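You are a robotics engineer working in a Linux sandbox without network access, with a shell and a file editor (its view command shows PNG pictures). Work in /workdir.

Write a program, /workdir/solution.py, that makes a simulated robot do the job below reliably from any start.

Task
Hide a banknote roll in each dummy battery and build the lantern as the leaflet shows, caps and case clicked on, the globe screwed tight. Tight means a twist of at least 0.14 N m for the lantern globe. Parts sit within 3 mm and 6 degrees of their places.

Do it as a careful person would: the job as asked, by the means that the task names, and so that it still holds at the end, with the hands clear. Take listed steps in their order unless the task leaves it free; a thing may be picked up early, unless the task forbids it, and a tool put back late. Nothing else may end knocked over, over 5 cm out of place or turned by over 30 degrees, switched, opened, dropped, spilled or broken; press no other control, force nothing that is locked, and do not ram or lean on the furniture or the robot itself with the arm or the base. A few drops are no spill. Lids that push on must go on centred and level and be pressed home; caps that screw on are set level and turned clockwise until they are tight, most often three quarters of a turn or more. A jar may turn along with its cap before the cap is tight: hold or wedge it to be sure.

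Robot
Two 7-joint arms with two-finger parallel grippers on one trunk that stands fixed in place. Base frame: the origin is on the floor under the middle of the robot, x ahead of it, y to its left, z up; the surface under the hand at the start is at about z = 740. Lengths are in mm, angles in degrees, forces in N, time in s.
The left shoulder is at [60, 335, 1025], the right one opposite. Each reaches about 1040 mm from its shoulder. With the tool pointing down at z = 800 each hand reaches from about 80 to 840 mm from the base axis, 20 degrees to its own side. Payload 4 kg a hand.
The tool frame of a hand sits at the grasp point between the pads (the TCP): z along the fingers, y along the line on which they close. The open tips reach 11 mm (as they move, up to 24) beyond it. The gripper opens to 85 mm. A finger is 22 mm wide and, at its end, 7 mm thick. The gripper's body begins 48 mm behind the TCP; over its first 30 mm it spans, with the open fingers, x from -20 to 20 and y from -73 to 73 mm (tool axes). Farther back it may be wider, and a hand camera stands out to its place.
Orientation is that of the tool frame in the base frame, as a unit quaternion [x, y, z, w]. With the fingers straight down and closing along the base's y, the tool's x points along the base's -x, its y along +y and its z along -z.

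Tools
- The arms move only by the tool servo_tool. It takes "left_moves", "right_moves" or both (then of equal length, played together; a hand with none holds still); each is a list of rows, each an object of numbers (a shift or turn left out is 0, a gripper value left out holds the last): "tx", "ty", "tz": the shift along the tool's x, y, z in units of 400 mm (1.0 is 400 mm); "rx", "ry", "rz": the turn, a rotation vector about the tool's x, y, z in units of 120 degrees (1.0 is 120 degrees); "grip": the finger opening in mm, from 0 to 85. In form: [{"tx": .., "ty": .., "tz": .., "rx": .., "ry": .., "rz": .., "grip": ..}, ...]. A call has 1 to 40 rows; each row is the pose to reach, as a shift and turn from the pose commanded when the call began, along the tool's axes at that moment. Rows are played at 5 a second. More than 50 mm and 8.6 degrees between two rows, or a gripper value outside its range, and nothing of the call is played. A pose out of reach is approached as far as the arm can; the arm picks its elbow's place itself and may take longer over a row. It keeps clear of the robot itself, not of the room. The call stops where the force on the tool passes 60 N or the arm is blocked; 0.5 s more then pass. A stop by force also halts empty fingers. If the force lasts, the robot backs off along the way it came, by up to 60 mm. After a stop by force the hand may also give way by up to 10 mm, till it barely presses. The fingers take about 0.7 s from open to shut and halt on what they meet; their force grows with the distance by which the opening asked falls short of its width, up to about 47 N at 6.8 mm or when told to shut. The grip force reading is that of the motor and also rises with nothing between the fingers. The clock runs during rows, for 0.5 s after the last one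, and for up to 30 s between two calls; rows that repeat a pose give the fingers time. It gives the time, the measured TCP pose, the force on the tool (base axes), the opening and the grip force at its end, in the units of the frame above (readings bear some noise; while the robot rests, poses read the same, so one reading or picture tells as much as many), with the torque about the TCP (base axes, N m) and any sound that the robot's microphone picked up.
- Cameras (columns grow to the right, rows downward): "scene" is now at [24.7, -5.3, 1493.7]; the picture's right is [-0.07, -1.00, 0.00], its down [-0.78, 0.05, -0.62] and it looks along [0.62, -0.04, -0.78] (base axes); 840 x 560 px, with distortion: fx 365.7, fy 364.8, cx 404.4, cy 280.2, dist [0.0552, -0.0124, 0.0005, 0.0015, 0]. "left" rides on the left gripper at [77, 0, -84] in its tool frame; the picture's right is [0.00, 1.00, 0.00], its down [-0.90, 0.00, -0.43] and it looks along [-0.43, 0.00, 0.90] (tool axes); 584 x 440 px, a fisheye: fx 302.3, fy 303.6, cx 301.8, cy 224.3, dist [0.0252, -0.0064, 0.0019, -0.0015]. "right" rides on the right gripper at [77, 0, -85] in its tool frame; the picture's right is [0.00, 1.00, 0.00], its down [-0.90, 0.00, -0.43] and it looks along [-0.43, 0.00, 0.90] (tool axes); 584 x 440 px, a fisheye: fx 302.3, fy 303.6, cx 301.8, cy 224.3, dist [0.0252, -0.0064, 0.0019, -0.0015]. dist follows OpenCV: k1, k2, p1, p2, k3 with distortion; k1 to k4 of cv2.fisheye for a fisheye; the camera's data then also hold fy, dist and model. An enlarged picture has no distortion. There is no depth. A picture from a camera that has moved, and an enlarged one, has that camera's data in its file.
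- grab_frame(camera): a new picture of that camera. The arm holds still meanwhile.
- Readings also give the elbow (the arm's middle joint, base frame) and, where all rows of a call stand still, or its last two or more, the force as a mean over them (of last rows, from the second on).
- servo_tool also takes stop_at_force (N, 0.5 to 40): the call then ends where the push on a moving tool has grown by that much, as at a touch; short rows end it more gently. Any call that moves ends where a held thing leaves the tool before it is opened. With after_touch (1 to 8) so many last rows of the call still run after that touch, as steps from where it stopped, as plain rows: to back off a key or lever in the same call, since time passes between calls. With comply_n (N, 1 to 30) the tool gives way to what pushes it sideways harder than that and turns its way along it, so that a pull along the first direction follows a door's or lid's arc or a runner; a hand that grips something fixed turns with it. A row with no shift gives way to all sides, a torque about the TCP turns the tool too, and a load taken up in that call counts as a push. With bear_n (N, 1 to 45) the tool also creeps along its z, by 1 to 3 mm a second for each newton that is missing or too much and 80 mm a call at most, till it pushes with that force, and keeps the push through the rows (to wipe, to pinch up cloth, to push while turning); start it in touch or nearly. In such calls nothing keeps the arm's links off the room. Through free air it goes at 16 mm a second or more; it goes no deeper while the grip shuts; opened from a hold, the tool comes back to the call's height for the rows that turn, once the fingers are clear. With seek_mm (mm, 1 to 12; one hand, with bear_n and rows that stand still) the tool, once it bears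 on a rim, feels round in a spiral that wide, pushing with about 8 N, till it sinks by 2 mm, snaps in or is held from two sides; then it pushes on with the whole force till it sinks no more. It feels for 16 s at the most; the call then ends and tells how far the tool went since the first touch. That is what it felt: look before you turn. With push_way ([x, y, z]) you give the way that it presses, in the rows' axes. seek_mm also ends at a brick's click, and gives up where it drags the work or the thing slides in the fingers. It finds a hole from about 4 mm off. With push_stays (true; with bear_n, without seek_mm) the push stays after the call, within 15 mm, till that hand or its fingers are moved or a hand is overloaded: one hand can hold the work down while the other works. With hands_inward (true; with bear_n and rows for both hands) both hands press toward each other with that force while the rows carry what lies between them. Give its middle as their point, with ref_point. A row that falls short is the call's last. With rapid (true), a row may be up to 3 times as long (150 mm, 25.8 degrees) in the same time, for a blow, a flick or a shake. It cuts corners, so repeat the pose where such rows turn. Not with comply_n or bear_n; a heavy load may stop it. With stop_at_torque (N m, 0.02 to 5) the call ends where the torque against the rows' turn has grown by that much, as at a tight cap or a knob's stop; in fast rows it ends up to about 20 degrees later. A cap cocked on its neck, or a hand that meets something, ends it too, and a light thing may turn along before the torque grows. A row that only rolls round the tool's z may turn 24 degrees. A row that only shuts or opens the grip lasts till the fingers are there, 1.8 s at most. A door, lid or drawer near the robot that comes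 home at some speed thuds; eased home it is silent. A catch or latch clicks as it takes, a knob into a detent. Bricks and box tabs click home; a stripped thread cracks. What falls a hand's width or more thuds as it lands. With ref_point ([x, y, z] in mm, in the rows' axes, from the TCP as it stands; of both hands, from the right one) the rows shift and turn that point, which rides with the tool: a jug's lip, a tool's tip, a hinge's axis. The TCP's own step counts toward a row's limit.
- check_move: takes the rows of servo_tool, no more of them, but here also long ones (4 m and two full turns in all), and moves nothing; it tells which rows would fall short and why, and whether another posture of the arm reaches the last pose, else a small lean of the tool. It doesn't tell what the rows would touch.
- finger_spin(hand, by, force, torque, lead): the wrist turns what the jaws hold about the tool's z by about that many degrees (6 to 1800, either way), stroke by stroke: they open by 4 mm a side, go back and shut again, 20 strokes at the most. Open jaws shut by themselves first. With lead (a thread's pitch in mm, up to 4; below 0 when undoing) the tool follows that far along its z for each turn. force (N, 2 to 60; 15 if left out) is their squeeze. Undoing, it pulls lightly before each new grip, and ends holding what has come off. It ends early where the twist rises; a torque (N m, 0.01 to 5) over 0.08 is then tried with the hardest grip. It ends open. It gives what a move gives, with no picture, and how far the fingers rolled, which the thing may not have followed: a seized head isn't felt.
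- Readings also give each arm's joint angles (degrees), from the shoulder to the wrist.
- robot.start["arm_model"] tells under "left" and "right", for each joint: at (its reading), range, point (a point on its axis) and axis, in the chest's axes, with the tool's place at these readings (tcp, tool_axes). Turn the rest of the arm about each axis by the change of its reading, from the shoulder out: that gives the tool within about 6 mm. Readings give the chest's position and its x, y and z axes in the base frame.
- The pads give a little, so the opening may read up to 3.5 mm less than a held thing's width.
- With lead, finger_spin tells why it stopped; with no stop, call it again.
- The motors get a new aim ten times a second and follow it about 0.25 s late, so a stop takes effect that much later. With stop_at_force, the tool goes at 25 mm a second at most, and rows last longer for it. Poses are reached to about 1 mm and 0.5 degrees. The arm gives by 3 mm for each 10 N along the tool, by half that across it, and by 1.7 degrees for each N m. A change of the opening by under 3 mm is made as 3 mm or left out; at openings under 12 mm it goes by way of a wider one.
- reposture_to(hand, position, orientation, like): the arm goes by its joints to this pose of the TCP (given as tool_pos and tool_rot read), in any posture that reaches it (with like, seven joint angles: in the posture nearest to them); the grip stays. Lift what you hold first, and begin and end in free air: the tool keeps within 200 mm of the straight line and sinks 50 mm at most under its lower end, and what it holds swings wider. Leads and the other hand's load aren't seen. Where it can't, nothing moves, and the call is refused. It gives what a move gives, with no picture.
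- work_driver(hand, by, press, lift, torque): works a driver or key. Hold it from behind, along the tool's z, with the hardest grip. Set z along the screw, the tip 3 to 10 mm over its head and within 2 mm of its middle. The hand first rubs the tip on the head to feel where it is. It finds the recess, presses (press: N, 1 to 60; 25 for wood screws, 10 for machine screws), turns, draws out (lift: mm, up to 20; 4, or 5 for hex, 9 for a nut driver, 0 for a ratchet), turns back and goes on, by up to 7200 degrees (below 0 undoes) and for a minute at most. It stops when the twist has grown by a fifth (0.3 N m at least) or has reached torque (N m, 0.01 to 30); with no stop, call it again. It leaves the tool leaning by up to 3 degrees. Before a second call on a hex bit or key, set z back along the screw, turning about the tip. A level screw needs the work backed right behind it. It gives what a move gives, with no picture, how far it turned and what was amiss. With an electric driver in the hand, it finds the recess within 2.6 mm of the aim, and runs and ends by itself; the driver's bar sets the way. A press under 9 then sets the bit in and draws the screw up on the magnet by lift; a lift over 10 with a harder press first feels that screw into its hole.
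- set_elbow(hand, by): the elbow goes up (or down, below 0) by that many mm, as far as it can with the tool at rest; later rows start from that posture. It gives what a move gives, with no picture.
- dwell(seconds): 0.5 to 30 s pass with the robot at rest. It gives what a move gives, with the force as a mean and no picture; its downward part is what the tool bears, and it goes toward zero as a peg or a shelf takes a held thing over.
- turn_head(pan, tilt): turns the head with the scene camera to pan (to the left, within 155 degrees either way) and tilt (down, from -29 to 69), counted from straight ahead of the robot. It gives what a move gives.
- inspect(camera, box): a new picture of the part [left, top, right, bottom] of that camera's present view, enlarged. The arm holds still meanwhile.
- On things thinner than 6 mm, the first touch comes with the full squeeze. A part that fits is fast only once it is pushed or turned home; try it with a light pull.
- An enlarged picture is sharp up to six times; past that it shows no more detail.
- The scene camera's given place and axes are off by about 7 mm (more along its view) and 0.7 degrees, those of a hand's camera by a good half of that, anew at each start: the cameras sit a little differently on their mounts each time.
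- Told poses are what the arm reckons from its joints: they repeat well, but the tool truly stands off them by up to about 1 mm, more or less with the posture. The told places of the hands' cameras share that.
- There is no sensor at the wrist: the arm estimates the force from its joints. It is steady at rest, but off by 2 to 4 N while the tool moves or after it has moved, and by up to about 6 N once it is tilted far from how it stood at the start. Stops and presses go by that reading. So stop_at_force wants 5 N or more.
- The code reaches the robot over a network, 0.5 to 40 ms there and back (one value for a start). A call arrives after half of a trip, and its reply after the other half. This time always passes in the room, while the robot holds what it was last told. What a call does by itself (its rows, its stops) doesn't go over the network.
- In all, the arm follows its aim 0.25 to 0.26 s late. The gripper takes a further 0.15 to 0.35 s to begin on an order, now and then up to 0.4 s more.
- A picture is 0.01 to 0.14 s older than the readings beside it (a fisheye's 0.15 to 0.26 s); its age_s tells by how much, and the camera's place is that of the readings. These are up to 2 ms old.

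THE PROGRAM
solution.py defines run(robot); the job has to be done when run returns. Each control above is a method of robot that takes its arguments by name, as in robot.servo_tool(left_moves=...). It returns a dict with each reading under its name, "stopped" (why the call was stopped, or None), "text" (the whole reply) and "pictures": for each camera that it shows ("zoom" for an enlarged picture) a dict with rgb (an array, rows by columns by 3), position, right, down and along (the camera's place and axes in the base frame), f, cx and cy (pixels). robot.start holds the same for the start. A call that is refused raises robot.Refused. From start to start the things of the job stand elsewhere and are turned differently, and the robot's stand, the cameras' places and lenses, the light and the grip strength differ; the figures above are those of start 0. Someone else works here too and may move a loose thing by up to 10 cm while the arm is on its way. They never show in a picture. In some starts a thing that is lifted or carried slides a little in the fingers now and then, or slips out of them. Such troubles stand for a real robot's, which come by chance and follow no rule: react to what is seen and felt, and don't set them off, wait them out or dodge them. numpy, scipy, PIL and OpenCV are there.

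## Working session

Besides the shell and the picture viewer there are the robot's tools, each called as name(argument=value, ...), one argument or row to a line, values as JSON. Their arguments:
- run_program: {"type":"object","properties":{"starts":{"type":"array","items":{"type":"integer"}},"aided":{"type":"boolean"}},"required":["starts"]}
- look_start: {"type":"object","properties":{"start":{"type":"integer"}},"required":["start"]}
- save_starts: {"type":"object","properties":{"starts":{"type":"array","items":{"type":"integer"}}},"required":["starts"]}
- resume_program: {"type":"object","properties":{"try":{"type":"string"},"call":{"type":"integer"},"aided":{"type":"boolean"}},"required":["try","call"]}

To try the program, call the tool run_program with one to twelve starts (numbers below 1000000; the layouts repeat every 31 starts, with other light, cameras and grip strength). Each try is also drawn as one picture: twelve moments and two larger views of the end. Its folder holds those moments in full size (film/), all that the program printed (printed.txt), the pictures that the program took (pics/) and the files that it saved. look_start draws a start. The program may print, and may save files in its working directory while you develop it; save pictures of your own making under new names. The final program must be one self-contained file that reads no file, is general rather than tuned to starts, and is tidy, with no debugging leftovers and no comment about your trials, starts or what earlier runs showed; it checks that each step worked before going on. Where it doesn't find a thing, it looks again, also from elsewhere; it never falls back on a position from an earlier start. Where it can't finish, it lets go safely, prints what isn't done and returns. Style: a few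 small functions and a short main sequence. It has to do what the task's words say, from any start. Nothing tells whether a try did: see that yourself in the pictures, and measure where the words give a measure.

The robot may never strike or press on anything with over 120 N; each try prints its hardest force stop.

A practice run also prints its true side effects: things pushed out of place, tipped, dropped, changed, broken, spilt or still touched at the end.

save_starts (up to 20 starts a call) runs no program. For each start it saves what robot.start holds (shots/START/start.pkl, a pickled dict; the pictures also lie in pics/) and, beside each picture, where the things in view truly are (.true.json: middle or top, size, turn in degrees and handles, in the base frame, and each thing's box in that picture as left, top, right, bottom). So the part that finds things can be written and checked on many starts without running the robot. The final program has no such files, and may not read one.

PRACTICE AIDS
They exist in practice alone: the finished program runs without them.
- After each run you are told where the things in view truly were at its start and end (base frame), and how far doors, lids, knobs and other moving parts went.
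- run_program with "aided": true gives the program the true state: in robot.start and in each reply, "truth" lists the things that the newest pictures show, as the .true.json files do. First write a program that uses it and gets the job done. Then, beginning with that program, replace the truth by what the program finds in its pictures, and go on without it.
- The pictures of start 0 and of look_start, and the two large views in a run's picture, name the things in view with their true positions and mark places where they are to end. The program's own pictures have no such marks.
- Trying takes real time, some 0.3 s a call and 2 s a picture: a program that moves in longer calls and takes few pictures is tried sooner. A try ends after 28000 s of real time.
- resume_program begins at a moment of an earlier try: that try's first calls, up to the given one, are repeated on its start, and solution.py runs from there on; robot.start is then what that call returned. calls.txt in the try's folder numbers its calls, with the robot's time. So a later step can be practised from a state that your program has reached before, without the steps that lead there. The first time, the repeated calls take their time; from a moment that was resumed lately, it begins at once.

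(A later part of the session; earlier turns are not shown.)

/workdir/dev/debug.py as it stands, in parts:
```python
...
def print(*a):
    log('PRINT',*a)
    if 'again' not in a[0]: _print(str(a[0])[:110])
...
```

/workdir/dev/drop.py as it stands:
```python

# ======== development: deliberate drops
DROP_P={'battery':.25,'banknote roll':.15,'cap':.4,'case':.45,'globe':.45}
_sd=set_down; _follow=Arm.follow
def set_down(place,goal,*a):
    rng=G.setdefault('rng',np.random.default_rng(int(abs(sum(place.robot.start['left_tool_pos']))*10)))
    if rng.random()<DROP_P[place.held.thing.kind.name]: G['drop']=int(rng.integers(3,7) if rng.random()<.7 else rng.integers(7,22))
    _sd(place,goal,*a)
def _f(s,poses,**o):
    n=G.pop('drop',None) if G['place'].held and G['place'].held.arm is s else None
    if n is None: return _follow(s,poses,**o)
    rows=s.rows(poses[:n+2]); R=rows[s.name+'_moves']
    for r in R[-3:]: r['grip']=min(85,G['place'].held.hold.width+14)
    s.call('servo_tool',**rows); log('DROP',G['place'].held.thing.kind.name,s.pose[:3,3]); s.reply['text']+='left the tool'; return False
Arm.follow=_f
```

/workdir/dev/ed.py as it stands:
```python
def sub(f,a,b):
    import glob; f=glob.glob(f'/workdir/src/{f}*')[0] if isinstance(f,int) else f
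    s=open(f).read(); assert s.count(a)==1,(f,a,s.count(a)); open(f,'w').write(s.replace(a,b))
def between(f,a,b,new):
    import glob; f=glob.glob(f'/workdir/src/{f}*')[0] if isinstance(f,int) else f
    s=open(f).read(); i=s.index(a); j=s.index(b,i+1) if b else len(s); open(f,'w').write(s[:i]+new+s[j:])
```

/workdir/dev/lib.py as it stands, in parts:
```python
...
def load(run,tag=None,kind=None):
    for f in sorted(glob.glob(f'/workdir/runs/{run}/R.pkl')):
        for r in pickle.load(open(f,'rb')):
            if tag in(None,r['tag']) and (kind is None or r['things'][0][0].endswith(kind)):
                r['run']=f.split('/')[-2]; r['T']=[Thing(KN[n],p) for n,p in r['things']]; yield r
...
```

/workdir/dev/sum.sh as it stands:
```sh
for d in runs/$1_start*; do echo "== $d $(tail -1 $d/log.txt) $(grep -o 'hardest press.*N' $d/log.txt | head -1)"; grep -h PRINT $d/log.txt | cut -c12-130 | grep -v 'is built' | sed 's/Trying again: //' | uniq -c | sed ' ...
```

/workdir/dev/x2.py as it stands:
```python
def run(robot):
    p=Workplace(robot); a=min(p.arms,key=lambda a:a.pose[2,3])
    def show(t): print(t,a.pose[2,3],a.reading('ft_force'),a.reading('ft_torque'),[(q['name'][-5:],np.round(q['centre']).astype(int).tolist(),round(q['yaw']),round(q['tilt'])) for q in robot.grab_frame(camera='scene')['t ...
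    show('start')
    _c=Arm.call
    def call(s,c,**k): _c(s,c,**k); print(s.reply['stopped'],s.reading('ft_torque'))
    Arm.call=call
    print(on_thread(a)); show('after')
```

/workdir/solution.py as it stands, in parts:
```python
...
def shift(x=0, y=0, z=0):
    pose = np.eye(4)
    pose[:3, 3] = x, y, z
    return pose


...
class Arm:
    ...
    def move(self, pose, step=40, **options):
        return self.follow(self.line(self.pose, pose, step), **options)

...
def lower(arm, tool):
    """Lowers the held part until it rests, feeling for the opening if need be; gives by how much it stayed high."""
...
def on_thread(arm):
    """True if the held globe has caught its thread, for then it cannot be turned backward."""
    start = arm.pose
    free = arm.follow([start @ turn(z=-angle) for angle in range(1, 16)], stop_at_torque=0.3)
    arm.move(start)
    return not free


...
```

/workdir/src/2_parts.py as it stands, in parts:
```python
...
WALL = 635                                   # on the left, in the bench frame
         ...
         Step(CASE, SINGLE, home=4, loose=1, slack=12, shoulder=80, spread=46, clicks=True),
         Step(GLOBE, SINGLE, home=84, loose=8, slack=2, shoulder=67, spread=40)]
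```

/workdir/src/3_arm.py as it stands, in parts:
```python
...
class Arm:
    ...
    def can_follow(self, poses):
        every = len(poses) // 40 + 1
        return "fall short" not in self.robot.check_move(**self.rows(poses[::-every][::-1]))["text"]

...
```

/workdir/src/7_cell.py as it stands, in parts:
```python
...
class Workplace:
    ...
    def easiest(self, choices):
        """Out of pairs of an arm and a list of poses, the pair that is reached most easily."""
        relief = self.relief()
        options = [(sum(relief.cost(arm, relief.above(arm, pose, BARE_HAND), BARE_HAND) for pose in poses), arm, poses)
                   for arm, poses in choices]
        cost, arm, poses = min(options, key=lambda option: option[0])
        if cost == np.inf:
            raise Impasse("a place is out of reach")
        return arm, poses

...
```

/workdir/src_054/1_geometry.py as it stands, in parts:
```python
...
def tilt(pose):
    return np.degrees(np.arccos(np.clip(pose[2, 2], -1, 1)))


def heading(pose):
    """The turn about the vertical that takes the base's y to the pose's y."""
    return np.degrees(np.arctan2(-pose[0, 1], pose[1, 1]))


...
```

resume_program(
  try="067_start262579",
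  call=779,
  aided=true,
)

```text
start 262579: the program ran to its end; ended at 1087 s after 6 calls; force stops 0; side effects: lantern globe is still touched; picture: runs/070_start262579/film.png
truly, at the start (base frame, mm): dummy battery middle [738.0, 83.0, 777.0], turned 9.0 degrees; pink banknote roll middle [633.0, 148.0, 780.0], turned -105.0 degrees; dummy battery middle [694.0, 221.0, 777.0], turned -80.0 degrees; pink banknote roll middle [750.0, 214.0, 780.0], turned 137.0 degrees; battery cap middle [571.0, 147.0, 759.0], turned 88.0 degrees; battery cap middle [566.0, 99.0, 759.0], turned -88.0 degrees; lantern case middle [631.0, -86.0, 771.0], turned 70.0 degrees; lantern globe middle [546.0, -178.0, 776.0], turned 102.0 degrees; lantern foot middle [658.0, 50.0, 765.0], turned -90.0 degrees; red parts board middle [648.0, 50.0, 748.0], turned -90.0 degrees
truly, at the end (base frame, mm): lantern case middle [658.0, 50.0, 819.0], turned 89.0 degrees; lantern globe middle [658.0, 50.0, 892.0], turned 91.0 degrees; lantern foot middle [658.0, 50.0, 765.0], turned -89.0 degrees; red parts board middle [648.0, 50.0, 748.0], turned -90.0 degrees; lantern leaflet middle [917.0, -26.0, 873.0], turned -85.0 degrees
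start 912.7 [-0.1, -0.9, 5.3] [0.14, -0.18, -0.02] [(' case', [658, 50, 819], 91, 0), ('globe', [658, 50, 892], 91, 0), (' foot', [658, 50, 765], -90, 0)] []
stopped in row 7 (left hand): the torque grew by the amount asked; the commanded pose is now the measured one [0.29, -0.18, -0.12]
None [0.19, -0.06, -0.02]
True
after 912.8 [0.3, -1.0, 1.3] [0.19, -0.06, -0.02] [(' case', [658, 50, 819], 89, 0), ('globe', [658, 50, 892], 91, 0), (' foot', [658, 50, 765], -89, 0)] []
```

resume_program(
  try="060_start10024",
  call=585,
  aided=true,
)

```text
start 10024: the program ran to its end; ended at 804 s after 6 calls; force stops 0; side effects: lantern globe is still touched; picture: runs/071_start10024/film.png
truly, at the start (base frame, mm): dummy battery middle [686.0, 37.0, 777.0], turned -13.0 degrees; pink banknote roll middle [556.0, 217.0, 780.0], turned -1.0 degrees; dummy battery middle [683.0, -22.0, 777.0], turned 75.0 degrees; pink banknote roll middle [690.0, 203.0, 780.0], turned 142.0 degrees; battery cap middle [484.0, 27.0, 759.0], turned -79.0 degrees; battery cap middle [477.0, 292.0, 755.0], turned 25.0 degrees; lantern case middle [656.0, -188.0, 771.0], turned 85.0 degrees; lantern globe middle [507.0, -97.0, 776.0], turned -4.0 degrees; lantern foot middle [608.0, 0.0, 765.0], turned -90.0 degrees; red parts board middle [598.0, 0.0, 748.0], turned -90.0 degrees
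truly, at the end (base frame, mm): lantern case middle [608.0, 0.0, 818.0], turned -89.0 degrees; lantern globe middle [608.0, 1.0, 891.0], turned -93.0 degrees; lantern foot middle [608.0, 0.0, 765.0], turned -89.0 degrees; red parts board middle [598.0, 0.0, 748.0], turned -90.0 degrees; lantern leaflet middle [861.0, -22.0, 873.0], turned -94.0 degrees
start 923.8 [-0.8, -0.1, 6.0] [0.2, 0.39, -0.09] [(' case', [609, 0, 818], -90, 0), ('globe', [609, 1, 891], -93, 0), (' foot', [609, 0, 765], -90, 0)] []
stopped in row 6 (right hand): the torque grew by the amount asked; the commanded pose is now the measured one [-0.15, 0.55, 0.09]
None [-0.01, 0.33, 0.08]
True
after 924.0 [0.0, -0.5, 1.5] [-0.01, 0.33, 0.08] [(' case', [608, 0, 818], -89, 0), ('globe', [608, 1, 891], -93, 0), (' foot', [608, 0, 765], -89, 0)] []
```

resume_program(
  try="063_start522964",
  call=709,
  aided=true,
)

```text
start 522964: the program ran to its end; ended at 958 s after 6 calls; force stops 0; side effects: lantern globe is still touched; picture: runs/072_start522964/film.png
truly, at the start (base frame, mm): dummy battery middle [696.0, 16.0, 777.0], turned 147.0 degrees; pink banknote roll middle [618.0, 12.0, 780.0], turned 134.0 degrees; dummy battery middle [707.0, 107.0, 777.0], turned -42.0 degrees; pink banknote roll middle [609.0, 67.0, 780.0], turned -137.0 degrees; battery cap middle [486.0, -113.0, 759.0], turned 66.0 degrees; battery cap middle [489.0, -185.0, 759.0], turned -151.0 degrees; lantern case middle [615.0, -226.0, 771.0], turned -58.0 degrees; lantern globe middle [483.0, 26.0, 776.0], turned -99.0 degrees; lantern foot middle [608.0, -100.0, 765.0], turned -90.0 degrees; red parts board middle [598.0, -100.0, 748.0], turned -90.0 degrees; lantern leaflet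 middle [850.0, -127.0, 873.0], turned -88.0 degrees
truly, at the end (base frame, mm): lantern case middle [609.0, -100.0, 818.0], turned -90.0 degrees; lantern globe middle [610.0, -100.0, 891.0], turned 90.0 degrees; lantern foot middle [609.0, -100.0, 765.0], turned -90.0 degrees; red parts board middle [598.0, -100.0, 748.0], turned -90.0 degrees; lantern leaflet middle [850.0, -127.0, 873.0], turned -88.0 degrees
start 922.5 [-4.1, -0.1, 5.3] [-0.1, -0.18, -0.04] [(' case', [609, -100, 818], -90, 0), ('globe', [610, -100, 891], 90, 0), (' foot', [609, -100, 765], -90, 0)] []
stopped in row 7 (right hand): the torque grew by the amount asked; the commanded pose is now the measured one [-0.21, 0.15, -0.02]
None [-0.15, 0.03, 0.06]
True
after 922.8 [-0.9, 1.5, -0.5] [-0.15, 0.03, 0.06] [(' case', [609, -100, 818], -90, 0), ('globe', [610, -100, 891], 90, 0), (' foot', [609, -100, 765], -90, 0)] []
```

```bash
cd /workdir && python3 - <<'E'
s=open('dev/x2.py').read()
s=s[:s.index("    _c=Arm.call")]+'''    t=a.pose
    for d in (7,0),(0,5),(4,0),(0,-3):
        a.move(shift(z=15)@t); a.move(shift(*d,15)@t)
        h=lower(a,shift(*d)@t)
        print(d,round(h,1),on_thread(a),end=' '); show('')
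'''
open('dev/x2.py','w').write(s)
E
cat src/*.py dev/x2.py > solution.py
```

```text
(no output)
```

resume_program(
  try="063_start522964",
  call=709,
  aided=true,
)

```text
start 522964: the program ran to its end; ended at 998 s after 33 calls; force stops 0; side effects: lantern globe is still touched; picture: runs/073_start522964/film.png
truly, at the start (base frame, mm): dummy battery middle [696.0, 16.0, 777.0], turned 147.0 degrees; pink banknote roll middle [618.0, 12.0, 780.0], turned 134.0 degrees; dummy battery middle [707.0, 107.0, 777.0], turned -42.0 degrees; pink banknote roll middle [609.0, 67.0, 780.0], turned -137.0 degrees; battery cap middle [486.0, -113.0, 759.0], turned 66.0 degrees; battery cap middle [489.0, -185.0, 759.0], turned -151.0 degrees; lantern case middle [615.0, -226.0, 771.0], turned -58.0 degrees; lantern globe middle [483.0, 26.0, 776.0], turned -99.0 degrees; lantern foot middle [608.0, -100.0, 765.0], turned -90.0 degrees; red parts board middle [598.0, -100.0, 748.0], turned -90.0 degrees; lantern leaflet middle [850.0, -127.0, 873.0], turned -88.0 degrees
truly, at the end (base frame, mm): lantern case middle [609.0, -101.0, 819.0], turned -89.0 degrees; lantern globe middle [609.0, -101.0, 892.0], turned 90.0 degrees; lantern foot middle [608.0, -100.0, 766.0], turned -90.0 degrees; red parts board middle [598.0, -100.0, 748.0], turned -90.0 degrees; lantern leaflet middle [850.0, -127.0, 873.0], turned -88.0 degrees
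start 922.5 [-4.1, -0.1, 5.3] [-0.1, -0.18, -0.04] [(' case', [609, -100, 818], -90, 0), ('globe', [610, -100, 891], 90, 0), (' foot', [609, -100, 765], -90, 0)] []
(7, 0) 2.1 False  924.8 [-2.1, 1.3, 4.5] [-0.15, 0.12, 0.07] [(' case', [608, -100, 818], -90, 0), ('globe', [617, -101, 893], 90, 0), (' foot', [608, -100, 765], -90, 0)] []
(0, 5) 1.8 False  924.6 [-0.9, 1.9, 6.4] [-0.17, 0.17, -0.03] [(' case', [608, -100, 818], -90, 0), ('globe', [612, -95, 893], 90, 1), (' foot', [608, -100, 765], -90, 0)] []
(4, 0) 1.7 False  924.0 [-3.5, -1.2, 5.0] [0.21, 0.36, 0.02] [(' case', [609, -100, 818], -90, 0), ('globe', [613, -101, 893], 90, 2), (' foot', [608, -100, 765], -90, 0)] []
(0, -3) 0.2 True  922.9 [-1.2, 2.5, -0.8] [-0.17, 0.03, 0.14] [(' case', [609, -101, 819], -89, 1), ('globe', [609, -101, 892], 90, 1), (' foot', [608, -100, 766], -90, 1)] []
```

```bash
cd /workdir && python3 - <<'E'
import glob,re,collections
H=collections.defaultdict(list)
for f in glob.glob('runs/06[037]*/log.txt'):
    k=None;fit=False
    for l in open(f):
        m=re.search(r'measure (\w+)',l)
        if m:k=m[1]
        if ' plan ' in l: fit=' fit ' in l
        m=re.search(r'lower \[(.*?)\]',l)
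        if m and fit: H[k].append(float(m[1].split()[2])); fit=False
for k,v in H.items(): v=sorted(v); print(k,len(v),v[:3],v[len(v)//2],v[-9:])
exec(open('dev/ed.py').read())
sub(2,'loose=8, slack=2,','loose=8, slack=1,')
E
sed -n 1,60p src/8_job.py | sed -n '24,60p'
```

```text
battery 59 [-1.2, -0.6, -0.5] 0.4 [1.0, 1.0, 1.0, 1.2, 1.2, 1.2, 1.3, 2.0, 11.7]
banknote 56 [-3.8, -3.8, -3.5] -2.4 [-1.3, -1.3, -1.3, -1.3, -1.3, -1.2, -1.2, -1.1, -0.8]
cap 60 [-1.6, -1.3, -0.3] 0.7 [1.2, 1.2, 1.3, 1.3, 1.4, 1.4, 1.4, 1.5, 1.7]
case 32 [-2.7, -1.6, -0.9] 0.9 [1.2, 1.3, 1.3, 1.4, 1.4, 1.7, 3.8, 4.2, 5.9]
globe 34 [-0.4, -0.4, 0.0] 0.9 [1.2, 1.3, 1.3, 1.3, 2.0, 4.3, 12.3, 13.4, 14.1]

def lower(arm, tool):
    """Lowers the held part until it rests, feeling for the opening if need be; gives by how much it stayed high."""
    arm.move(shift(z=-5) @ tool, 3, stop_at_force=7)
    if arm.height_over(tool) > 1.5:
        arm.push(10, wobble=1.5)
    if arm.height_over(tool) > 18:
        arm.push(15, seek_mm=6)
    return arm.height_over(tool)


def on_thread(arm):
    """True if the held globe has caught its thread, for then it cannot be turned backward."""
    start = arm.pose
    free = arm.follow([start @ turn(z=-angle) for angle in range(1, 16)], stop_at_torque=0.3)
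    arm.move(start)
    return not free


def release(place):
    transfer, place.held = place.held, None
    place.loose.append(Thing(transfer.thing.kind, transfer.arm.pose @ inv(transfer.grip)))
    transfer.arm.grip(transfer.hold.width + 10)


def set_down(place, goal, slack=16):
    """Puts the held part at the goal. It is let go only if it stays no higher than the slack allows."""
    transfer = place.held
    arm, tool = transfer.arm, goal @ transfer.grip
    place.travel(arm, tool)
    if not transfer.gripped:
        raise Setback(f"the {transfer.thing.kind.name} has slipped out")
    if lower(arm, tool) > slack and not (transfer.hold is GLOBE.fitting and on_thread(arm)):
        raise arm.trouble(tool, f"the {transfer.thing.kind.name} does not go down")
    release(place)
```

```bash
cd /workdir && python3 - <<'E'
exec(open('dev/ed.py').read())
sub(2,'loose=8, slack=1,','loose=8, slack=1.5,')
sub(8,'''It is let go only if it stays no higher than the slack allows."""''','''It is let go only within the slack of that height, or on its thread."""''')
import random
random.seed(74)
print([31*random.randrange(1000,32000)+l for l in (0,1,9,24,27,28,4,6,7,10,12,14)])
E
awk 'length>120' src/*.py; cat src/*.py dev/debug.py > solution.py; cp -r src src_074
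```

```text
[904301, 651249, 554413, 911982, 146409, 355319, 153516, 843640, 345006, 215739, 920247, 900719]
```

run_program(
  starts=[904301,651249,554413,911982,146409,355319,153516,843640,345006,215739,920247,900719],
  aided=true,
)

```text
start 904301: the program ran to its end; ended at 864 s after 541 calls; force stops 0; side effects: none; picture: runs/074_start904301/film.png
truly, at the start (base frame, mm): dummy battery middle [608.0, -81.0, 777.0], turned 168.0 degrees; pink banknote roll middle [727.0, 34.0, 780.0], turned -28.0 degrees; dummy battery middle [730.0, 96.0, 777.0], turned -22.0 degrees; pink banknote roll middle [723.0, 194.0, 780.0], turned 87.0 degrees; battery cap middle [503.0, 94.0, 755.0], turned 64.0 degrees; battery cap middle [721.0, 299.0, 759.0], turned 12.0 degrees; lantern case middle [743.0, -64.0, 771.0], turned 143.0 degrees; lantern globe middle [629.0, -200.0, 776.0], turned -76.0 degrees; lantern foot middle [658.0, 50.0, 765.0], turned -90.0 degrees; red parts board middle [648.0, 50.0, 748.0], turned -90.0 degrees
truly, at the end (base frame, mm): dummy battery middle [658.0, 30.0, 789.0], turned 160.0 degrees; pink banknote roll middle [659.0, 30.0, 795.0], turned -32.0 degrees; dummy battery middle [658.0, 69.0, 789.0], turned -29.0 degrees; pink banknote roll middle [657.0, 69.0, 795.0], turned 80.0 degrees; battery cap middle [658.0, 69.0, 823.0], turned 109.0 degrees; battery cap middle [658.0, 30.0, 823.0], turned 10.0 degrees; lantern case middle [658.0, 50.0, 818.0], turned -90.0 degrees; lantern globe middle [658.0, 50.0, 884.0], turned 90.0 degrees
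The lantern is built.

start 651249: the program ran to its end; ended at 926 s after 577 calls; force stops 0; side effects: none; picture: runs/074_start651249/film.png
truly, at the start (base frame, mm): dummy battery middle [732.0, 126.0, 777.0], turned -143.0 degrees; pink banknote roll middle [631.0, -174.0, 780.0], turned 41.0 degrees; dummy battery middle [624.0, 44.0, 777.0], turned -106.0 degrees; pink banknote roll middle [753.0, -83.0, 780.0], turned -134.0 degrees; battery cap middle [546.0, 215.0, 759.0], turned -29.0 degrees; battery cap middle [718.0, 241.0, 756.0], turned -87.0 degrees; lantern case middle [717.0, -174.0, 771.0], turned 73.0 degrees; lantern globe middle [523.0, -33.0, 775.0], turned 145.0 degrees; lantern foot middle [658.0, -50.0, 765.0], turned -90.0 degrees; red parts board middle [648.0, -50.0, 748.0], turned -90.0 degrees
truly, at the end (base frame, mm): dummy battery middle [659.0, -70.0, 789.0], turned -147.0 degrees; pink banknote roll middle [659.0, -30.0, 795.0], turned 39.0 degrees; dummy battery middle [659.0, -30.0, 789.0], turned -113.0 degrees; pink banknote roll middle [659.0, -71.0, 795.0], turned -145.0 degrees; battery cap middle [659.0, -30.0, 823.0], turned -37.0 degrees; battery cap middle [659.0, -70.0, 823.0], turned 143.0 degrees; lantern case middle [658.0, -50.0, 818.0], turned -92.0 degrees; lantern globe middle [658.0, -50.0, 884.0], turned 89.0 degrees
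The lantern is built.

start 554413: the program ran to its end; ended at 880 s after 563 calls; force stops 0; side effects: none; picture: runs/074_start554413/film.png
truly, at the start (base frame, mm): dummy battery middle [738.0, 83.0, 777.0], turned 9.0 degrees; pink banknote roll middle [633.0, 148.0, 780.0], turned -105.0 degrees; dummy battery middle [694.0, 221.0, 777.0], turned -80.0 degrees; pink banknote roll middle [750.0, 214.0, 780.0], turned 137.0 degrees; battery cap middle [571.0, 147.0, 759.0], turned 88.0 degrees; battery cap middle [566.0, 99.0, 759.0], turned -88.0 degrees; lantern case middle [631.0, -86.0, 771.0], turned 70.0 degrees; lantern globe middle [546.0, -178.0, 776.0], turned 102.0 degrees; lantern foot middle [658.0, 50.0, 765.0], turned -90.0 degrees; red parts board middle [648.0, 50.0, 748.0], turned -90.0 degrees
truly, at the end (base frame, mm): dummy battery middle [658.0, 70.0, 789.0], turned -2.0 degrees; pink banknote roll middle [658.0, 70.0, 795.0], turned -109.0 degrees; dummy battery middle [658.0, 31.0, 789.0], turned -157.0 degrees; pink banknote roll middle [658.0, 31.0, 795.0], turned 139.0 degrees; battery cap middle [658.0, 31.0, 823.0], turned 75.0 degrees; battery cap middle [658.0, 70.0, 823.0], turned -70.0 degrees; lantern case middle [658.0, 50.0, 818.0], turned -90.0 degrees; lantern globe middle [658.0, 50.0, 884.0], turned -90.0 degrees
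The lantern is built.

start 911982: the program ran to its end; ended at 902 s after 565 calls; force stops 0; side effects: none; picture: runs/074_start911982/film.png
truly, at the start (base frame, mm): dummy battery middle [722.0, 55.0, 777.0], turned -102.0 degrees; pink banknote roll middle [741.0, -54.0, 780.0], turned -14.0 degrees; dummy battery middle [700.0, 143.0, 777.0], turned 154.0 degrees; pink banknote roll middle [626.0, 101.0, 780.0], turned 141.0 degrees; battery cap middle [574.0, -52.0, 759.0], turned -179.0 degrees; battery cap middle [591.0, 181.0, 759.0], turned -139.0 degrees; lantern case middle [669.0, -151.0, 771.0], turned 169.0 degrees; lantern globe middle [552.0, -232.0, 776.0], turned 17.0 degrees; lantern foot middle [658.0, -50.0, 765.0], turned -90.0 degrees; red parts board middle [648.0, -50.0, 748.0], turned -90.0 degrees
truly, at the end (base frame, mm): dummy battery middle [659.0, -30.0, 789.0], turned -113.0 degrees; dummy battery middle [658.0, -69.0, 789.0], turned 145.0 degrees; pink banknote roll middle [658.0, -29.0, 795.0], turned 138.0 degrees; battery cap middle [658.0, -69.0, 823.0], turned -140.0 degrees; battery cap middle [659.0, -30.0, 823.0], turned -156.0 degrees; lantern case middle [658.0, -49.0, 818.0], turned -91.0 degrees; lantern globe middle [658.0, -49.0, 884.0], turned 90.0 degrees
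The lantern is built.

start 146409: the program ran to its end; ended at 885 s after 557 calls; force stops 0; side effects: none; picture: runs/074_start146409/film.png
truly, at the start (base frame, mm): dummy battery middle [617.0, -152.0, 777.0], turned -31.0 degrees; pink banknote roll middle [765.0, 107.0, 780.0], turned -157.0 degrees; dummy battery middle [717.0, 165.0, 777.0], turned 31.0 degrees; pink banknote roll middle [666.0, 167.0, 780.0], turned -6.0 degrees; battery cap middle [530.0, -65.0, 759.0], turned -114.0 degrees; battery cap middle [527.0, 200.0, 759.0], turned 136.0 degrees; lantern case middle [722.0, -205.0, 771.0], turned -40.0 degrees; lantern globe middle [532.0, -168.0, 776.0], turned 104.0 degrees
truly, at the end (base frame, mm): dummy battery middle [657.0, -69.0, 789.0], turned -34.0 degrees; pink banknote roll middle [657.0, -30.0, 795.0], turned -156.0 degrees; dummy battery middle [658.0, -30.0, 789.0], turned -37.0 degrees; pink banknote roll middle [658.0, -69.0, 795.0], turned -16.0 degrees; battery cap middle [657.0, -69.0, 823.0], turned -121.0 degrees; battery cap middle [658.0, -30.0, 823.0], turned 176.0 degrees; lantern case middle [658.0, -50.0, 818.0], turned -90.0 degrees; lantern globe middle [658.0, -50.0, 884.0], turned -90.0 degrees
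The lantern is built.

start 355319: the program ran to its end; ended at 968 s after 614 calls; force stops 0; side effects: none; picture: runs/074_start355319/film.png
truly, at the start (base frame, mm): dummy battery middle [609.0, 159.0, 777.0], turned 65.0 degrees; pink banknote roll middle [723.0, -60.0, 780.0], turned -105.0 degrees; dummy battery middle [723.0, 112.0, 777.0], turned 104.0 degrees; pink banknote roll middle [665.0, 96.0, 780.0], turned -144.0 degrees; battery cap middle [526.0, 228.0, 756.0], turned -14.0 degrees; battery cap middle [528.0, 159.0, 759.0], turned -29.0 degrees; lantern case middle [683.0, -190.0, 771.0], turned -95.0 degrees; lantern globe middle [714.0, -286.0, 776.0], turned -176.0 degrees; lantern foot middle [658.0, -50.0, 765.0], turned -90.0 degrees; red parts board middle [648.0, -50.0, 748.0], turned -90.0 degrees; lantern leaflet middle [906.0, 7.0, 873.0], turned -87.0 degrees
truly, at the end (base frame, mm): dummy battery middle [658.0, -70.0, 789.0], turned 58.0 degrees; pink banknote roll middle [657.0, -70.0, 795.0], turned -109.0 degrees; dummy battery middle [658.0, -31.0, 789.0], turned 94.0 degrees; pink banknote roll middle [658.0, -32.0, 795.0], turned -143.0 degrees; battery cap middle [658.0, -70.0, 823.0], turned 33.0 degrees; battery cap middle [658.0, -31.0, 823.0], turned -12.0 degrees; lantern case middle [658.0, -50.0, 818.0], turned -90.0 degrees; lantern globe middle [658.0, -50.0, 884.0], turned 89.0 degrees
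The lantern is built.

start 153516: the program ran to its end; ended at 933 s after 612 calls; force stops 0; side effects: none; picture: runs/074_start153516/film.png
truly, at the start (base frame, mm): dummy battery middle [669.0, 107.0, 777.0], turned -132.0 degrees; pink banknote roll middle [683.0, 56.0, 780.0], turned -168.0 degrees; dummy battery middle [677.0, 183.0, 777.0], turned -147.0 degrees; pink banknote roll middle [566.0, 143.0, 780.0], turned 39.0 degrees; battery cap middle [495.0, 229.0, 759.0], turned 40.0 degrees; battery cap middle [645.0, 279.0, 759.0], turned -143.0 degrees; lantern case middle [669.0, -128.0, 771.0], turned -23.0 degrees; lantern globe middle [328.0, -147.0, 768.0], turned 20.0 degrees; lantern foot middle [608.0, 0.0, 765.0], turned -90.0 degrees; red parts board middle [598.0, 0.0, 748.0], turned -90.0 degrees
truly, at the end (base frame, mm): dummy battery middle [607.0, 20.0, 789.0], turned -146.0 degrees; pink banknote roll middle [607.0, 19.0, 795.0], turned -173.0 degrees; dummy battery middle [608.0, -20.0, 789.0], turned -153.0 degrees; pink banknote roll middle [608.0, -19.0, 795.0], turned 36.0 degrees; battery cap middle [607.0, 20.0, 823.0], turned 32.0 degrees; battery cap middle [608.0, -20.0, 823.0], turned -155.0 degrees; lantern case middle [608.0, 0.0, 818.0], turned -89.0 degrees; lantern globe middle [608.0, 0.0, 884.0], turned -83.0 degrees
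The lantern is built.

start 843640: the program ran to its end; ended at 922 s after 596 calls; force stops 0; side effects: none; picture: runs/074_start843640/film.png
truly, at the start (base frame, mm): dummy battery middle [741.0, 68.0, 777.0], turned 59.0 degrees; pink banknote roll middle [760.0, -111.0, 780.0], turned -117.0 degrees; dummy battery middle [682.0, 53.0, 777.0], turned 148.0 degrees; pink banknote roll middle [666.0, 123.0, 780.0], turned -72.0 degrees; battery cap middle [648.0, 206.0, 759.0], turned 113.0 degrees; battery cap middle [509.0, 148.0, 756.0], turned -111.0 degrees; lantern case middle [638.0, -162.0, 771.0], turned 112.0 degrees; lantern globe middle [581.0, -284.0, 776.0], turned 8.0 degrees; lantern foot middle [658.0, -50.0, 765.0], turned -90.0 degrees; red parts board middle [648.0, -50.0, 748.0], turned -90.0 degrees
truly, at the end (base frame, mm): pink banknote roll middle [658.0, -68.0, 795.0], turned -116.0 degrees; dummy battery middle [657.0, -30.0, 789.0], turned 159.0 degrees; pink banknote roll middle [658.0, -30.0, 795.0], turned -80.0 degrees; battery cap middle [657.0, -69.0, 823.0], turned 107.0 degrees; battery cap middle [657.0, -30.0, 823.0], turned -27.0 degrees; lantern case middle [658.0, -49.0, 818.0], turned 89.0 degrees; lantern globe middle [658.0, -49.0, 884.0], turned 90.0 degrees
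The lantern is built.

start 345006: the program ran to its end; ended at 922 s after 594 calls; force stops 0; side effects: none; picture: runs/074_start345006/film.png
truly, at the start (base frame, mm): dummy battery middle [608.0, 75.0, 777.0], turned -94.0 degrees; pink banknote roll middle [660.0, 40.0, 780.0], turned 31.0 degrees; dummy battery middle [718.0, 150.0, 777.0], turned -90.0 degrees; pink banknote roll middle [756.0, 70.0, 780.0], turned 163.0 degrees; battery cap middle [721.0, 244.0, 755.0], turned -19.0 degrees; battery cap middle [581.0, 243.0, 755.0], turned -94.0 degrees; lantern case middle [727.0, -257.0, 771.0], turned -65.0 degrees; lantern globe middle [532.0, -127.0, 775.0], turned 91.0 degrees; lantern foot middle [658.0, -50.0, 765.0], turned -90.0 degrees; red parts board middle [648.0, -50.0, 748.0], turned -90.0 degrees; lantern leaflet middle [910.0, -30.0, 873.0], turned -87.0 degrees
truly, at the end (base frame, mm): dummy battery middle [658.0, -30.0, 789.0], turned -89.0 degrees; pink banknote roll middle [658.0, -29.0, 795.0], turned 31.0 degrees; dummy battery middle [658.0, -69.0, 789.0], turned -105.0 degrees; pink banknote roll middle [657.0, -68.0, 795.0], turned 159.0 degrees; battery cap middle [658.0, -69.0, 823.0], turned -159.0 degrees; battery cap middle [658.0, -30.0, 823.0], turned -134.0 degrees; lantern case middle [658.0, -49.0, 818.0], turned 89.0 degrees; lantern globe middle [658.0, -49.0, 884.0], turned 88.0 degrees
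The lantern is built.

start 215739: the program ran to its end; ended at 872 s after 564 calls; force stops 0; side effects: none; picture: runs/074_start215739/film.png
truly, at the start (base frame, mm): dummy battery middle [692.0, -127.0, 777.0], turned -26.0 degrees; pink banknote roll middle [704.0, -72.0, 780.0], turned -25.0 degrees; dummy battery middle [677.0, 11.0, 777.0], turned -44.0 degrees; pink banknote roll middle [583.0, -8.0, 780.0], turned -164.0 degrees; battery cap middle [493.0, -171.0, 759.0], turned -40.0 degrees; battery cap middle [675.0, 149.0, 759.0], turned 91.0 degrees; lantern case middle [632.0, -259.0, 771.0], turned -18.0 degrees; lantern globe middle [519.0, 14.0, 776.0], turned 151.0 degrees; lantern foot middle [608.0, -100.0, 765.0], turned -90.0 degrees; red parts board middle [598.0, -100.0, 748.0], turned -90.0 degrees
truly, at the end (base frame, mm): dummy battery middle [608.0, -120.0, 789.0], turned -13.0 degrees; pink banknote roll middle [607.0, -120.0, 795.0], turned -26.0 degrees; dummy battery middle [608.0, -81.0, 789.0], turned -58.0 degrees; pink banknote roll middle [607.0, -82.0, 795.0], turned -147.0 degrees; battery cap middle [608.0, -120.0, 823.0], turned -49.0 degrees; battery cap middle [608.0, -81.0, 823.0], turned 101.0 degrees; lantern case middle [608.0, -100.0, 818.0], turned 90.0 degrees; lantern globe middle [608.0, -100.0, 884.0], turned -88.0 degrees
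The lantern is built.

start 920247: the program ran to its end; ended at 894 s after 565 calls; force stops 0; side effects: none; picture: runs/074_start920247/film.png
truly, at the start (base frame, mm): dummy battery middle [711.0, 97.0, 777.0], turned -21.0 degrees; pink banknote roll middle [619.0, 203.0, 780.0], turned -99.0 degrees; dummy battery middle [696.0, 243.0, 777.0], turned 150.0 degrees; pink banknote roll middle [593.0, 250.0, 780.0], turned -90.0 degrees; battery cap middle [469.0, -37.0, 759.0], turned 105.0 degrees; battery cap middle [526.0, -67.0, 759.0], turned 175.0 degrees; lantern case middle [566.0, -137.0, 771.0], turned 124.0 degrees; lantern globe middle [486.0, 33.0, 776.0], turned 124.0 degrees; lantern foot middle [608.0, 50.0, 765.0], turned -90.0 degrees; red parts board middle [598.0, 50.0, 748.0], turned -90.0 degrees
truly, at the end (base frame, mm): dummy battery middle [607.0, 70.0, 789.0], turned -28.0 degrees; pink banknote roll middle [607.0, 71.0, 795.0], turned -97.0 degrees; dummy battery middle [609.0, 31.0, 789.0], turned 108.0 degrees; pink banknote roll middle [608.0, 32.0, 795.0], turned -95.0 degrees; battery cap middle [607.0, 70.0, 823.0], turned 103.0 degrees; battery cap middle [609.0, 31.0, 823.0], turned 173.0 degrees; lantern case middle [608.0, 50.0, 818.0], turned -89.0 degrees; lantern globe middle [608.0, 50.0, 884.0], turned 92.0 degrees
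The lantern is built.

start 900719: the program ran to its end; ended at 904 s after 580 calls; force stops 0; side effects: none; picture: runs/074_start900719/film.png
truly, at the start (base frame, mm): dummy battery middle [680.0, 183.0, 777.0], turned -77.0 degrees; pink banknote roll middle [735.0, 80.0, 780.0], turned -25.0 degrees; dummy battery middle [718.0, 250.0, 777.0], turned -90.0 degrees; pink banknote roll middle [643.0, 250.0, 780.0], turned -90.0 degrees; battery cap middle [568.0, -50.0, 759.0], turned -122.0 degrees; battery cap middle [541.0, 273.0, 759.0], turned 77.0 degrees; lantern case middle [684.0, -77.0, 771.0], turned -61.0 degrees; lantern globe middle [604.0, -211.0, 776.0], turned -2.0 degrees; lantern foot middle [658.0, 50.0, 765.0], turned -90.0 degrees; red parts board middle [648.0, 50.0, 748.0], turned -90.0 degrees
truly, at the end (base frame, mm): dummy battery middle [657.0, 70.0, 789.0], turned -67.0 degrees; dummy battery middle [658.0, 31.0, 789.0], turned -141.0 degrees; pink banknote roll middle [658.0, 30.0, 795.0], turned -85.0 degrees; battery cap middle [658.0, 31.0, 823.0], turned -132.0 degrees; battery cap middle [657.0, 70.0, 823.0], turned 3.0 degrees; lantern case middle [658.0, 50.0, 818.0], turned -90.0 degrees; lantern globe middle [658.0, 50.0, 884.0], turned 90.0 degrees
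The lantern is built.
```

```bash
cd /workdir; sh dev/sum.sh 074 | paste - - | cut -c9-200; grep -A8 "measure globe" runs/074_start153516/log.txt | tail -10 | cut -c1-150; grep -h "measure globe.*tilt 0" runs/074*/log.txt | sed 's/.* y\(-*[0-9]*\) h\(-*[0-9]*\).*/\1 \2/' | awk '{d=($2-$1+720)%180-90; printf "%d ",d}'; echo; grep -h "check" runs/074*/log.txt | grep across | awk '{for(i=1;i<=NF;i++) if($i=="across") print $(i+1)}' | sort -n | tail -8 | tr '\n' ' '
```

```text
074_start146409  885 cpu 62.28 	
074_start153516  933 cpu 62.54 	1 a part has slipped out of the fingers. 
074_start215739  872 cpu 60.05 	
074_start345006  922 cpu 60.95 	
074_start355319  968 cpu 70.96 	1 a part has slipped out of the fingers. 
074_start554413  880 cpu 62.37 	1 the case has moved. 
074_start651249  926 cpu 66.22 	1 the cap has moved. 
074_start843640  922 cpu 59.07 	
074_start900719  904 cpu 64.78 	1 the cap has moved. 
074_start904301  864 cpu 58.86 	
074_start911982  902 cpu 67.18 	
074_start920247  894 cpu 57.60 	
 769 spot #560 1 of 1 []
 784  measure globe [505.2 -97.3 791.5] tilt 0 ERR [-0.8 -0.3  0.5]/0 y15 h105 agree 0.96
 784  plan right fit slant 0 yaw 195>270 [608.    0.5 848. ] tilt 0
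 790   check [ 0.4 -0.7  0. ] across 0.8 agree 0.97 0.95
 803   lower [ 0.2 -0.6  0.1] [-0.7, -0.7, -1.5] 56.00
 827   came down [-0.4 -0.  -0.8] aim 906.65
 827    #598 finger_spin  fingers rolled: 720.0 strokes: 5
 878    #599 finger_spin  fingers rolled: 187.0 strokes: 4 stopped: the twist at the wrist rose to the torque asked for
 924   came down [ 0.1 -0.5 -0.6] aim 929.40
 933 PRINT The lantern is built.
0 0 0 0 0 0 1 0 0 0 0 1 0 0 0 
1.5 1.6 1.6 1.7 2.2 65.4 75.0 566.1 
```

```bash
cd /workdir && awk '$2>789 && $2<828' runs/074_start153516/calls.txt | tr '\n' ';'; python3 - <<'E'
exec(open('/workdir/dev/lib.py').read())
E=pickle.load(open('runs/074_start153516/E.pkl','rb'))
i=[i for i,e in enumerate(E) if norm(e[1][:2,3]-[505,-97])<3 and e[1][2,3]<870][-1]
print()
for e in E[i-3:i+7]: print(e[0],e[1][:3,3],'tilt %.1f'%tilt(e[1]),'h%.1f'%heading(e[1]))
E
cat > solution.py <<'E'
import numpy as np
def run(robot):
    s=robot.start
    print(s['time'],s['right_tool_pos'],s['right_grip_width'])
    print([(np.round(q['centre']).tolist(),q['tilt'],q['yaw']) for q in robot.grab_frame(camera='right')['truth'] if 'globe' in q['name']])
E
```

```text
576 789.1 s servo_tool;577 789.9 s servo_tool;578 789.9 s inspect;579 793.0 s servo_tool;580 793.7 s servo_tool;581 795.5 s servo_tool;582 795.6 s check_move;583 800.1 s servo_tool;584 800.8 s servo_tool;585 803.1 s servo_tool;586 804.0 s servo_tool;587 804.1 s check_move;588 810.4 s servo_tool;589 811.1 s servo_tool;590 811.1 s check_move;591 812.8 s servo_tool;592 815.3 s servo_tool;593 817.4 s servo_tool;594 819.5 s servo_tool;595 820.2 s servo_tool;596 821.7 s servo_tool;597 826.8 s servo_tool;
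-1 [504.8 -97.7 873. ] tilt 179.8 h-165.2
-1 [505.  -97.  810.2] tilt 179.7 h-165.2
-1 [505.3 -97.3 810.4] tilt 179.7 h-165.2
-1 [505.3 -97.5 810.7] tilt 179.7 h-165.2
-1 [607.7   0.4 926.9] tilt 179.7 h-90.2
-1 [607.8   0.6 926.5] tilt 179.8 h-90.1
-1 [608.2  -0.1 910.5] tilt 179.5 h-90.2
-1 [608.2   0.9 910.7] tilt 179.7 h-90.1
-1 [ 427.6 -360.  1118.7] tilt 179.5 h-145.2
-1 [ 430.8 -359.8 1119.5] tilt 179.8 h-145.2
```

resume_program(
  try="074_start153516",
  call=581,
  aided=true,
)

```text
start 153516: the program ran to its end; ended at 796 s after 1 calls; force stops 0; side effects: lantern globe is still touched; picture: runs/075_start153516/film.png
truly, at the start (base frame, mm): dummy battery middle [669.0, 107.0, 777.0], turned -132.0 degrees; pink banknote roll middle [683.0, 56.0, 780.0], turned -168.0 degrees; dummy battery middle [677.0, 183.0, 777.0], turned -147.0 degrees; pink banknote roll middle [566.0, 143.0, 780.0], turned 39.0 degrees; battery cap middle [495.0, 229.0, 759.0], turned 40.0 degrees; battery cap middle [645.0, 279.0, 759.0], turned -143.0 degrees; lantern case middle [669.0, -128.0, 771.0], turned -23.0 degrees; lantern globe middle [328.0, -147.0, 768.0], turned 20.0 degrees; lantern foot middle [608.0, 0.0, 765.0], turned -90.0 degrees; red parts board middle [598.0, 0.0, 748.0], turned -90.0 degrees
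truly, at the end (base frame, mm): dummy battery middle [609.0, 19.0, 789.0], turned -144.0 degrees; pink banknote roll middle [608.0, 19.0, 795.0], turned -174.0 degrees; dummy battery middle [609.0, -20.0, 789.0], turned -153.0 degrees; pink banknote roll middle [608.0, -20.0, 795.0], turned 35.0 degrees; battery cap middle [609.0, 19.0, 823.0], turned 34.0 degrees; battery cap middle [609.0, -20.0, 823.0], turned -155.0 degrees; lantern case middle [609.0, 0.0, 818.0], turned -90.0 degrees; lantern globe middle [506.0, -97.0, 791.0], turned 15.0 degrees; red parts board middle [598.0, 0.0, 748.0], turned -90.0 degrees; lantern foot middle [609.0, 0.0, 765.0], turned -90.0 degrees; lantern leaflet middle [878.0, 84.0, 873.0], turned -90.0 degrees
795.5 [505.5, -97.6, 810.7] 56.8
[([506.0, -97.0, 791.0], 0, 15.0)]
```

resume_program(
  try="074_start153516",
  call=586,
  aided=true,
)

```text
start 153516: the program ran to its end; ended at 804 s after 1 calls; force stops 0; side effects: none; picture: runs/076_start153516/film.png
truly, at the start (base frame, mm): dummy battery middle [669.0, 107.0, 777.0], turned -132.0 degrees; pink banknote roll middle [683.0, 56.0, 780.0], turned -168.0 degrees; dummy battery middle [677.0, 183.0, 777.0], turned -147.0 degrees; pink banknote roll middle [566.0, 143.0, 780.0], turned 39.0 degrees; battery cap middle [495.0, 229.0, 759.0], turned 40.0 degrees; battery cap middle [645.0, 279.0, 759.0], turned -143.0 degrees; lantern case middle [669.0, -128.0, 771.0], turned -23.0 degrees; lantern globe middle [328.0, -147.0, 768.0], turned 20.0 degrees; lantern foot middle [608.0, 0.0, 765.0], turned -90.0 degrees; red parts board middle [598.0, 0.0, 748.0], turned -90.0 degrees
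truly, at the end (base frame, mm): lantern case middle [608.0, 0.0, 818.0], turned -89.0 degrees; lantern globe middle [608.0, 0.0, 891.0], turned 96.0 degrees; lantern foot middle [608.0, 0.0, 765.0], turned -89.0 degrees; red parts board middle [598.0, 0.0, 748.0], turned -90.0 degrees; lantern leaflet middle [878.0, 84.0, 873.0], turned -90.0 degrees
804.0 [608.2, 1.1, 910.5] 66.8
[([608.0, 0.0, 891.0], 0, 96.0)]
```

```bash
cd /workdir; cat > dev/near.py <<'E'
exec(open('/workdir/dev/lib.py').read())
for f in sorted(glob.glob(f'/workdir/runs/{sys.argv[1]}*/E.pkl')):
    E=pickle.load(open(f,'rb'))[12:]; J=np.array([e[3] for e in E]); i=J[:,3].argmin()
    L=open(f.replace('E.pkl','log.txt')).read(); by=float(re.findall(r'cal 6.*\[(.*?)\]',L)[0].split()[1])
    print(f.split('/')[-2][9:],'q4min %.0f'%J[i,3],E[i][1][:3,3].round(),'q7 %.0f q6 %.0f wall %.0f'%(np.abs(J[:,6]).max(),J[:,5].max(),by+WALL-max(e[2][1] for e in E)),'short',L.count('fall short'),'reach',L.count('out of reach'),'pushes',re.findall(r'pushed (\d+)',L).count('53'),'x53',re.findall(r'pushed (\d+)',L).count('45'),'x45')
E
python3 dev/near.py 074
```

```text
146409 q4min 30 [658. -49. 972.] q7 132 q6 94 wall 131 short 0 reach 3 pushes 0 x53 1 x45
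153516 q4min 36 [692.  96. 893.] q7 163 q6 96 wall 185 short 0 reach 2 pushes 0 x53 0 x45
215739 q4min 32 [519.  30. 854.] q7 157 q6 109 wall 153 short 0 reach 3 pushes 0 x53 0 x45
345006 q4min 29 [751. 247. 867.] q7 102 q6 98 wall 136 short 0 reach 3 pushes 0 x53 0 x45
355319 q4min 30 [658. -67. 884.] q7 100 q6 100 wall 134 short 0 reach 3 pushes 0 x53 0 x45
554413 q4min 22 [659.  51. 839.] q7 100 q6 99 wall 250 short 0 reach 2 pushes 0 x53 0 x45
651249 q4min 26 [ 752. -184.  834.] q7 101 q6 98 wall 151 short 0 reach 3 pushes 0 x53 0 x45
843640 q4min 29 [657. -49. 973.] q7 103 q6 99 wall 139 short 0 reach 3 pushes 0 x53 1 x45
900719 q4min 25 [637. -69. 872.] q7 100 q6 100 wall 225 short 0 reach 2 pushes 0 x53 0 x45
904301 q4min 26 [762. -32. 848.] q7 145 q6 95 wall 119 short 0 reach 2 pushes 0 x53 0 x45
911982 q4min 30 [658. -50. 975.] q7 102 q6 97 wall 148 short 0 reach 3 pushes 0 x53 0 x45
920247 q4min 35 [608.  50. 923.] q7 163 q6 100 wall 228 short 0 reach 2 pushes 0 x53 0 x45
```

```bash
cd /workdir && cat src/*.py dev/debug.py dev/drop.py > solution.py; python3 -c "
import random
random.seed(77)
print([31*random.randrange(1000,32000)+l for l in (15,17,2,11,13,18,19,26,30,23)])"
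```

```text
[842750, 287728, 362051, 231426, 275293, 227186, 866562, 985516, 147900, 327941]
```

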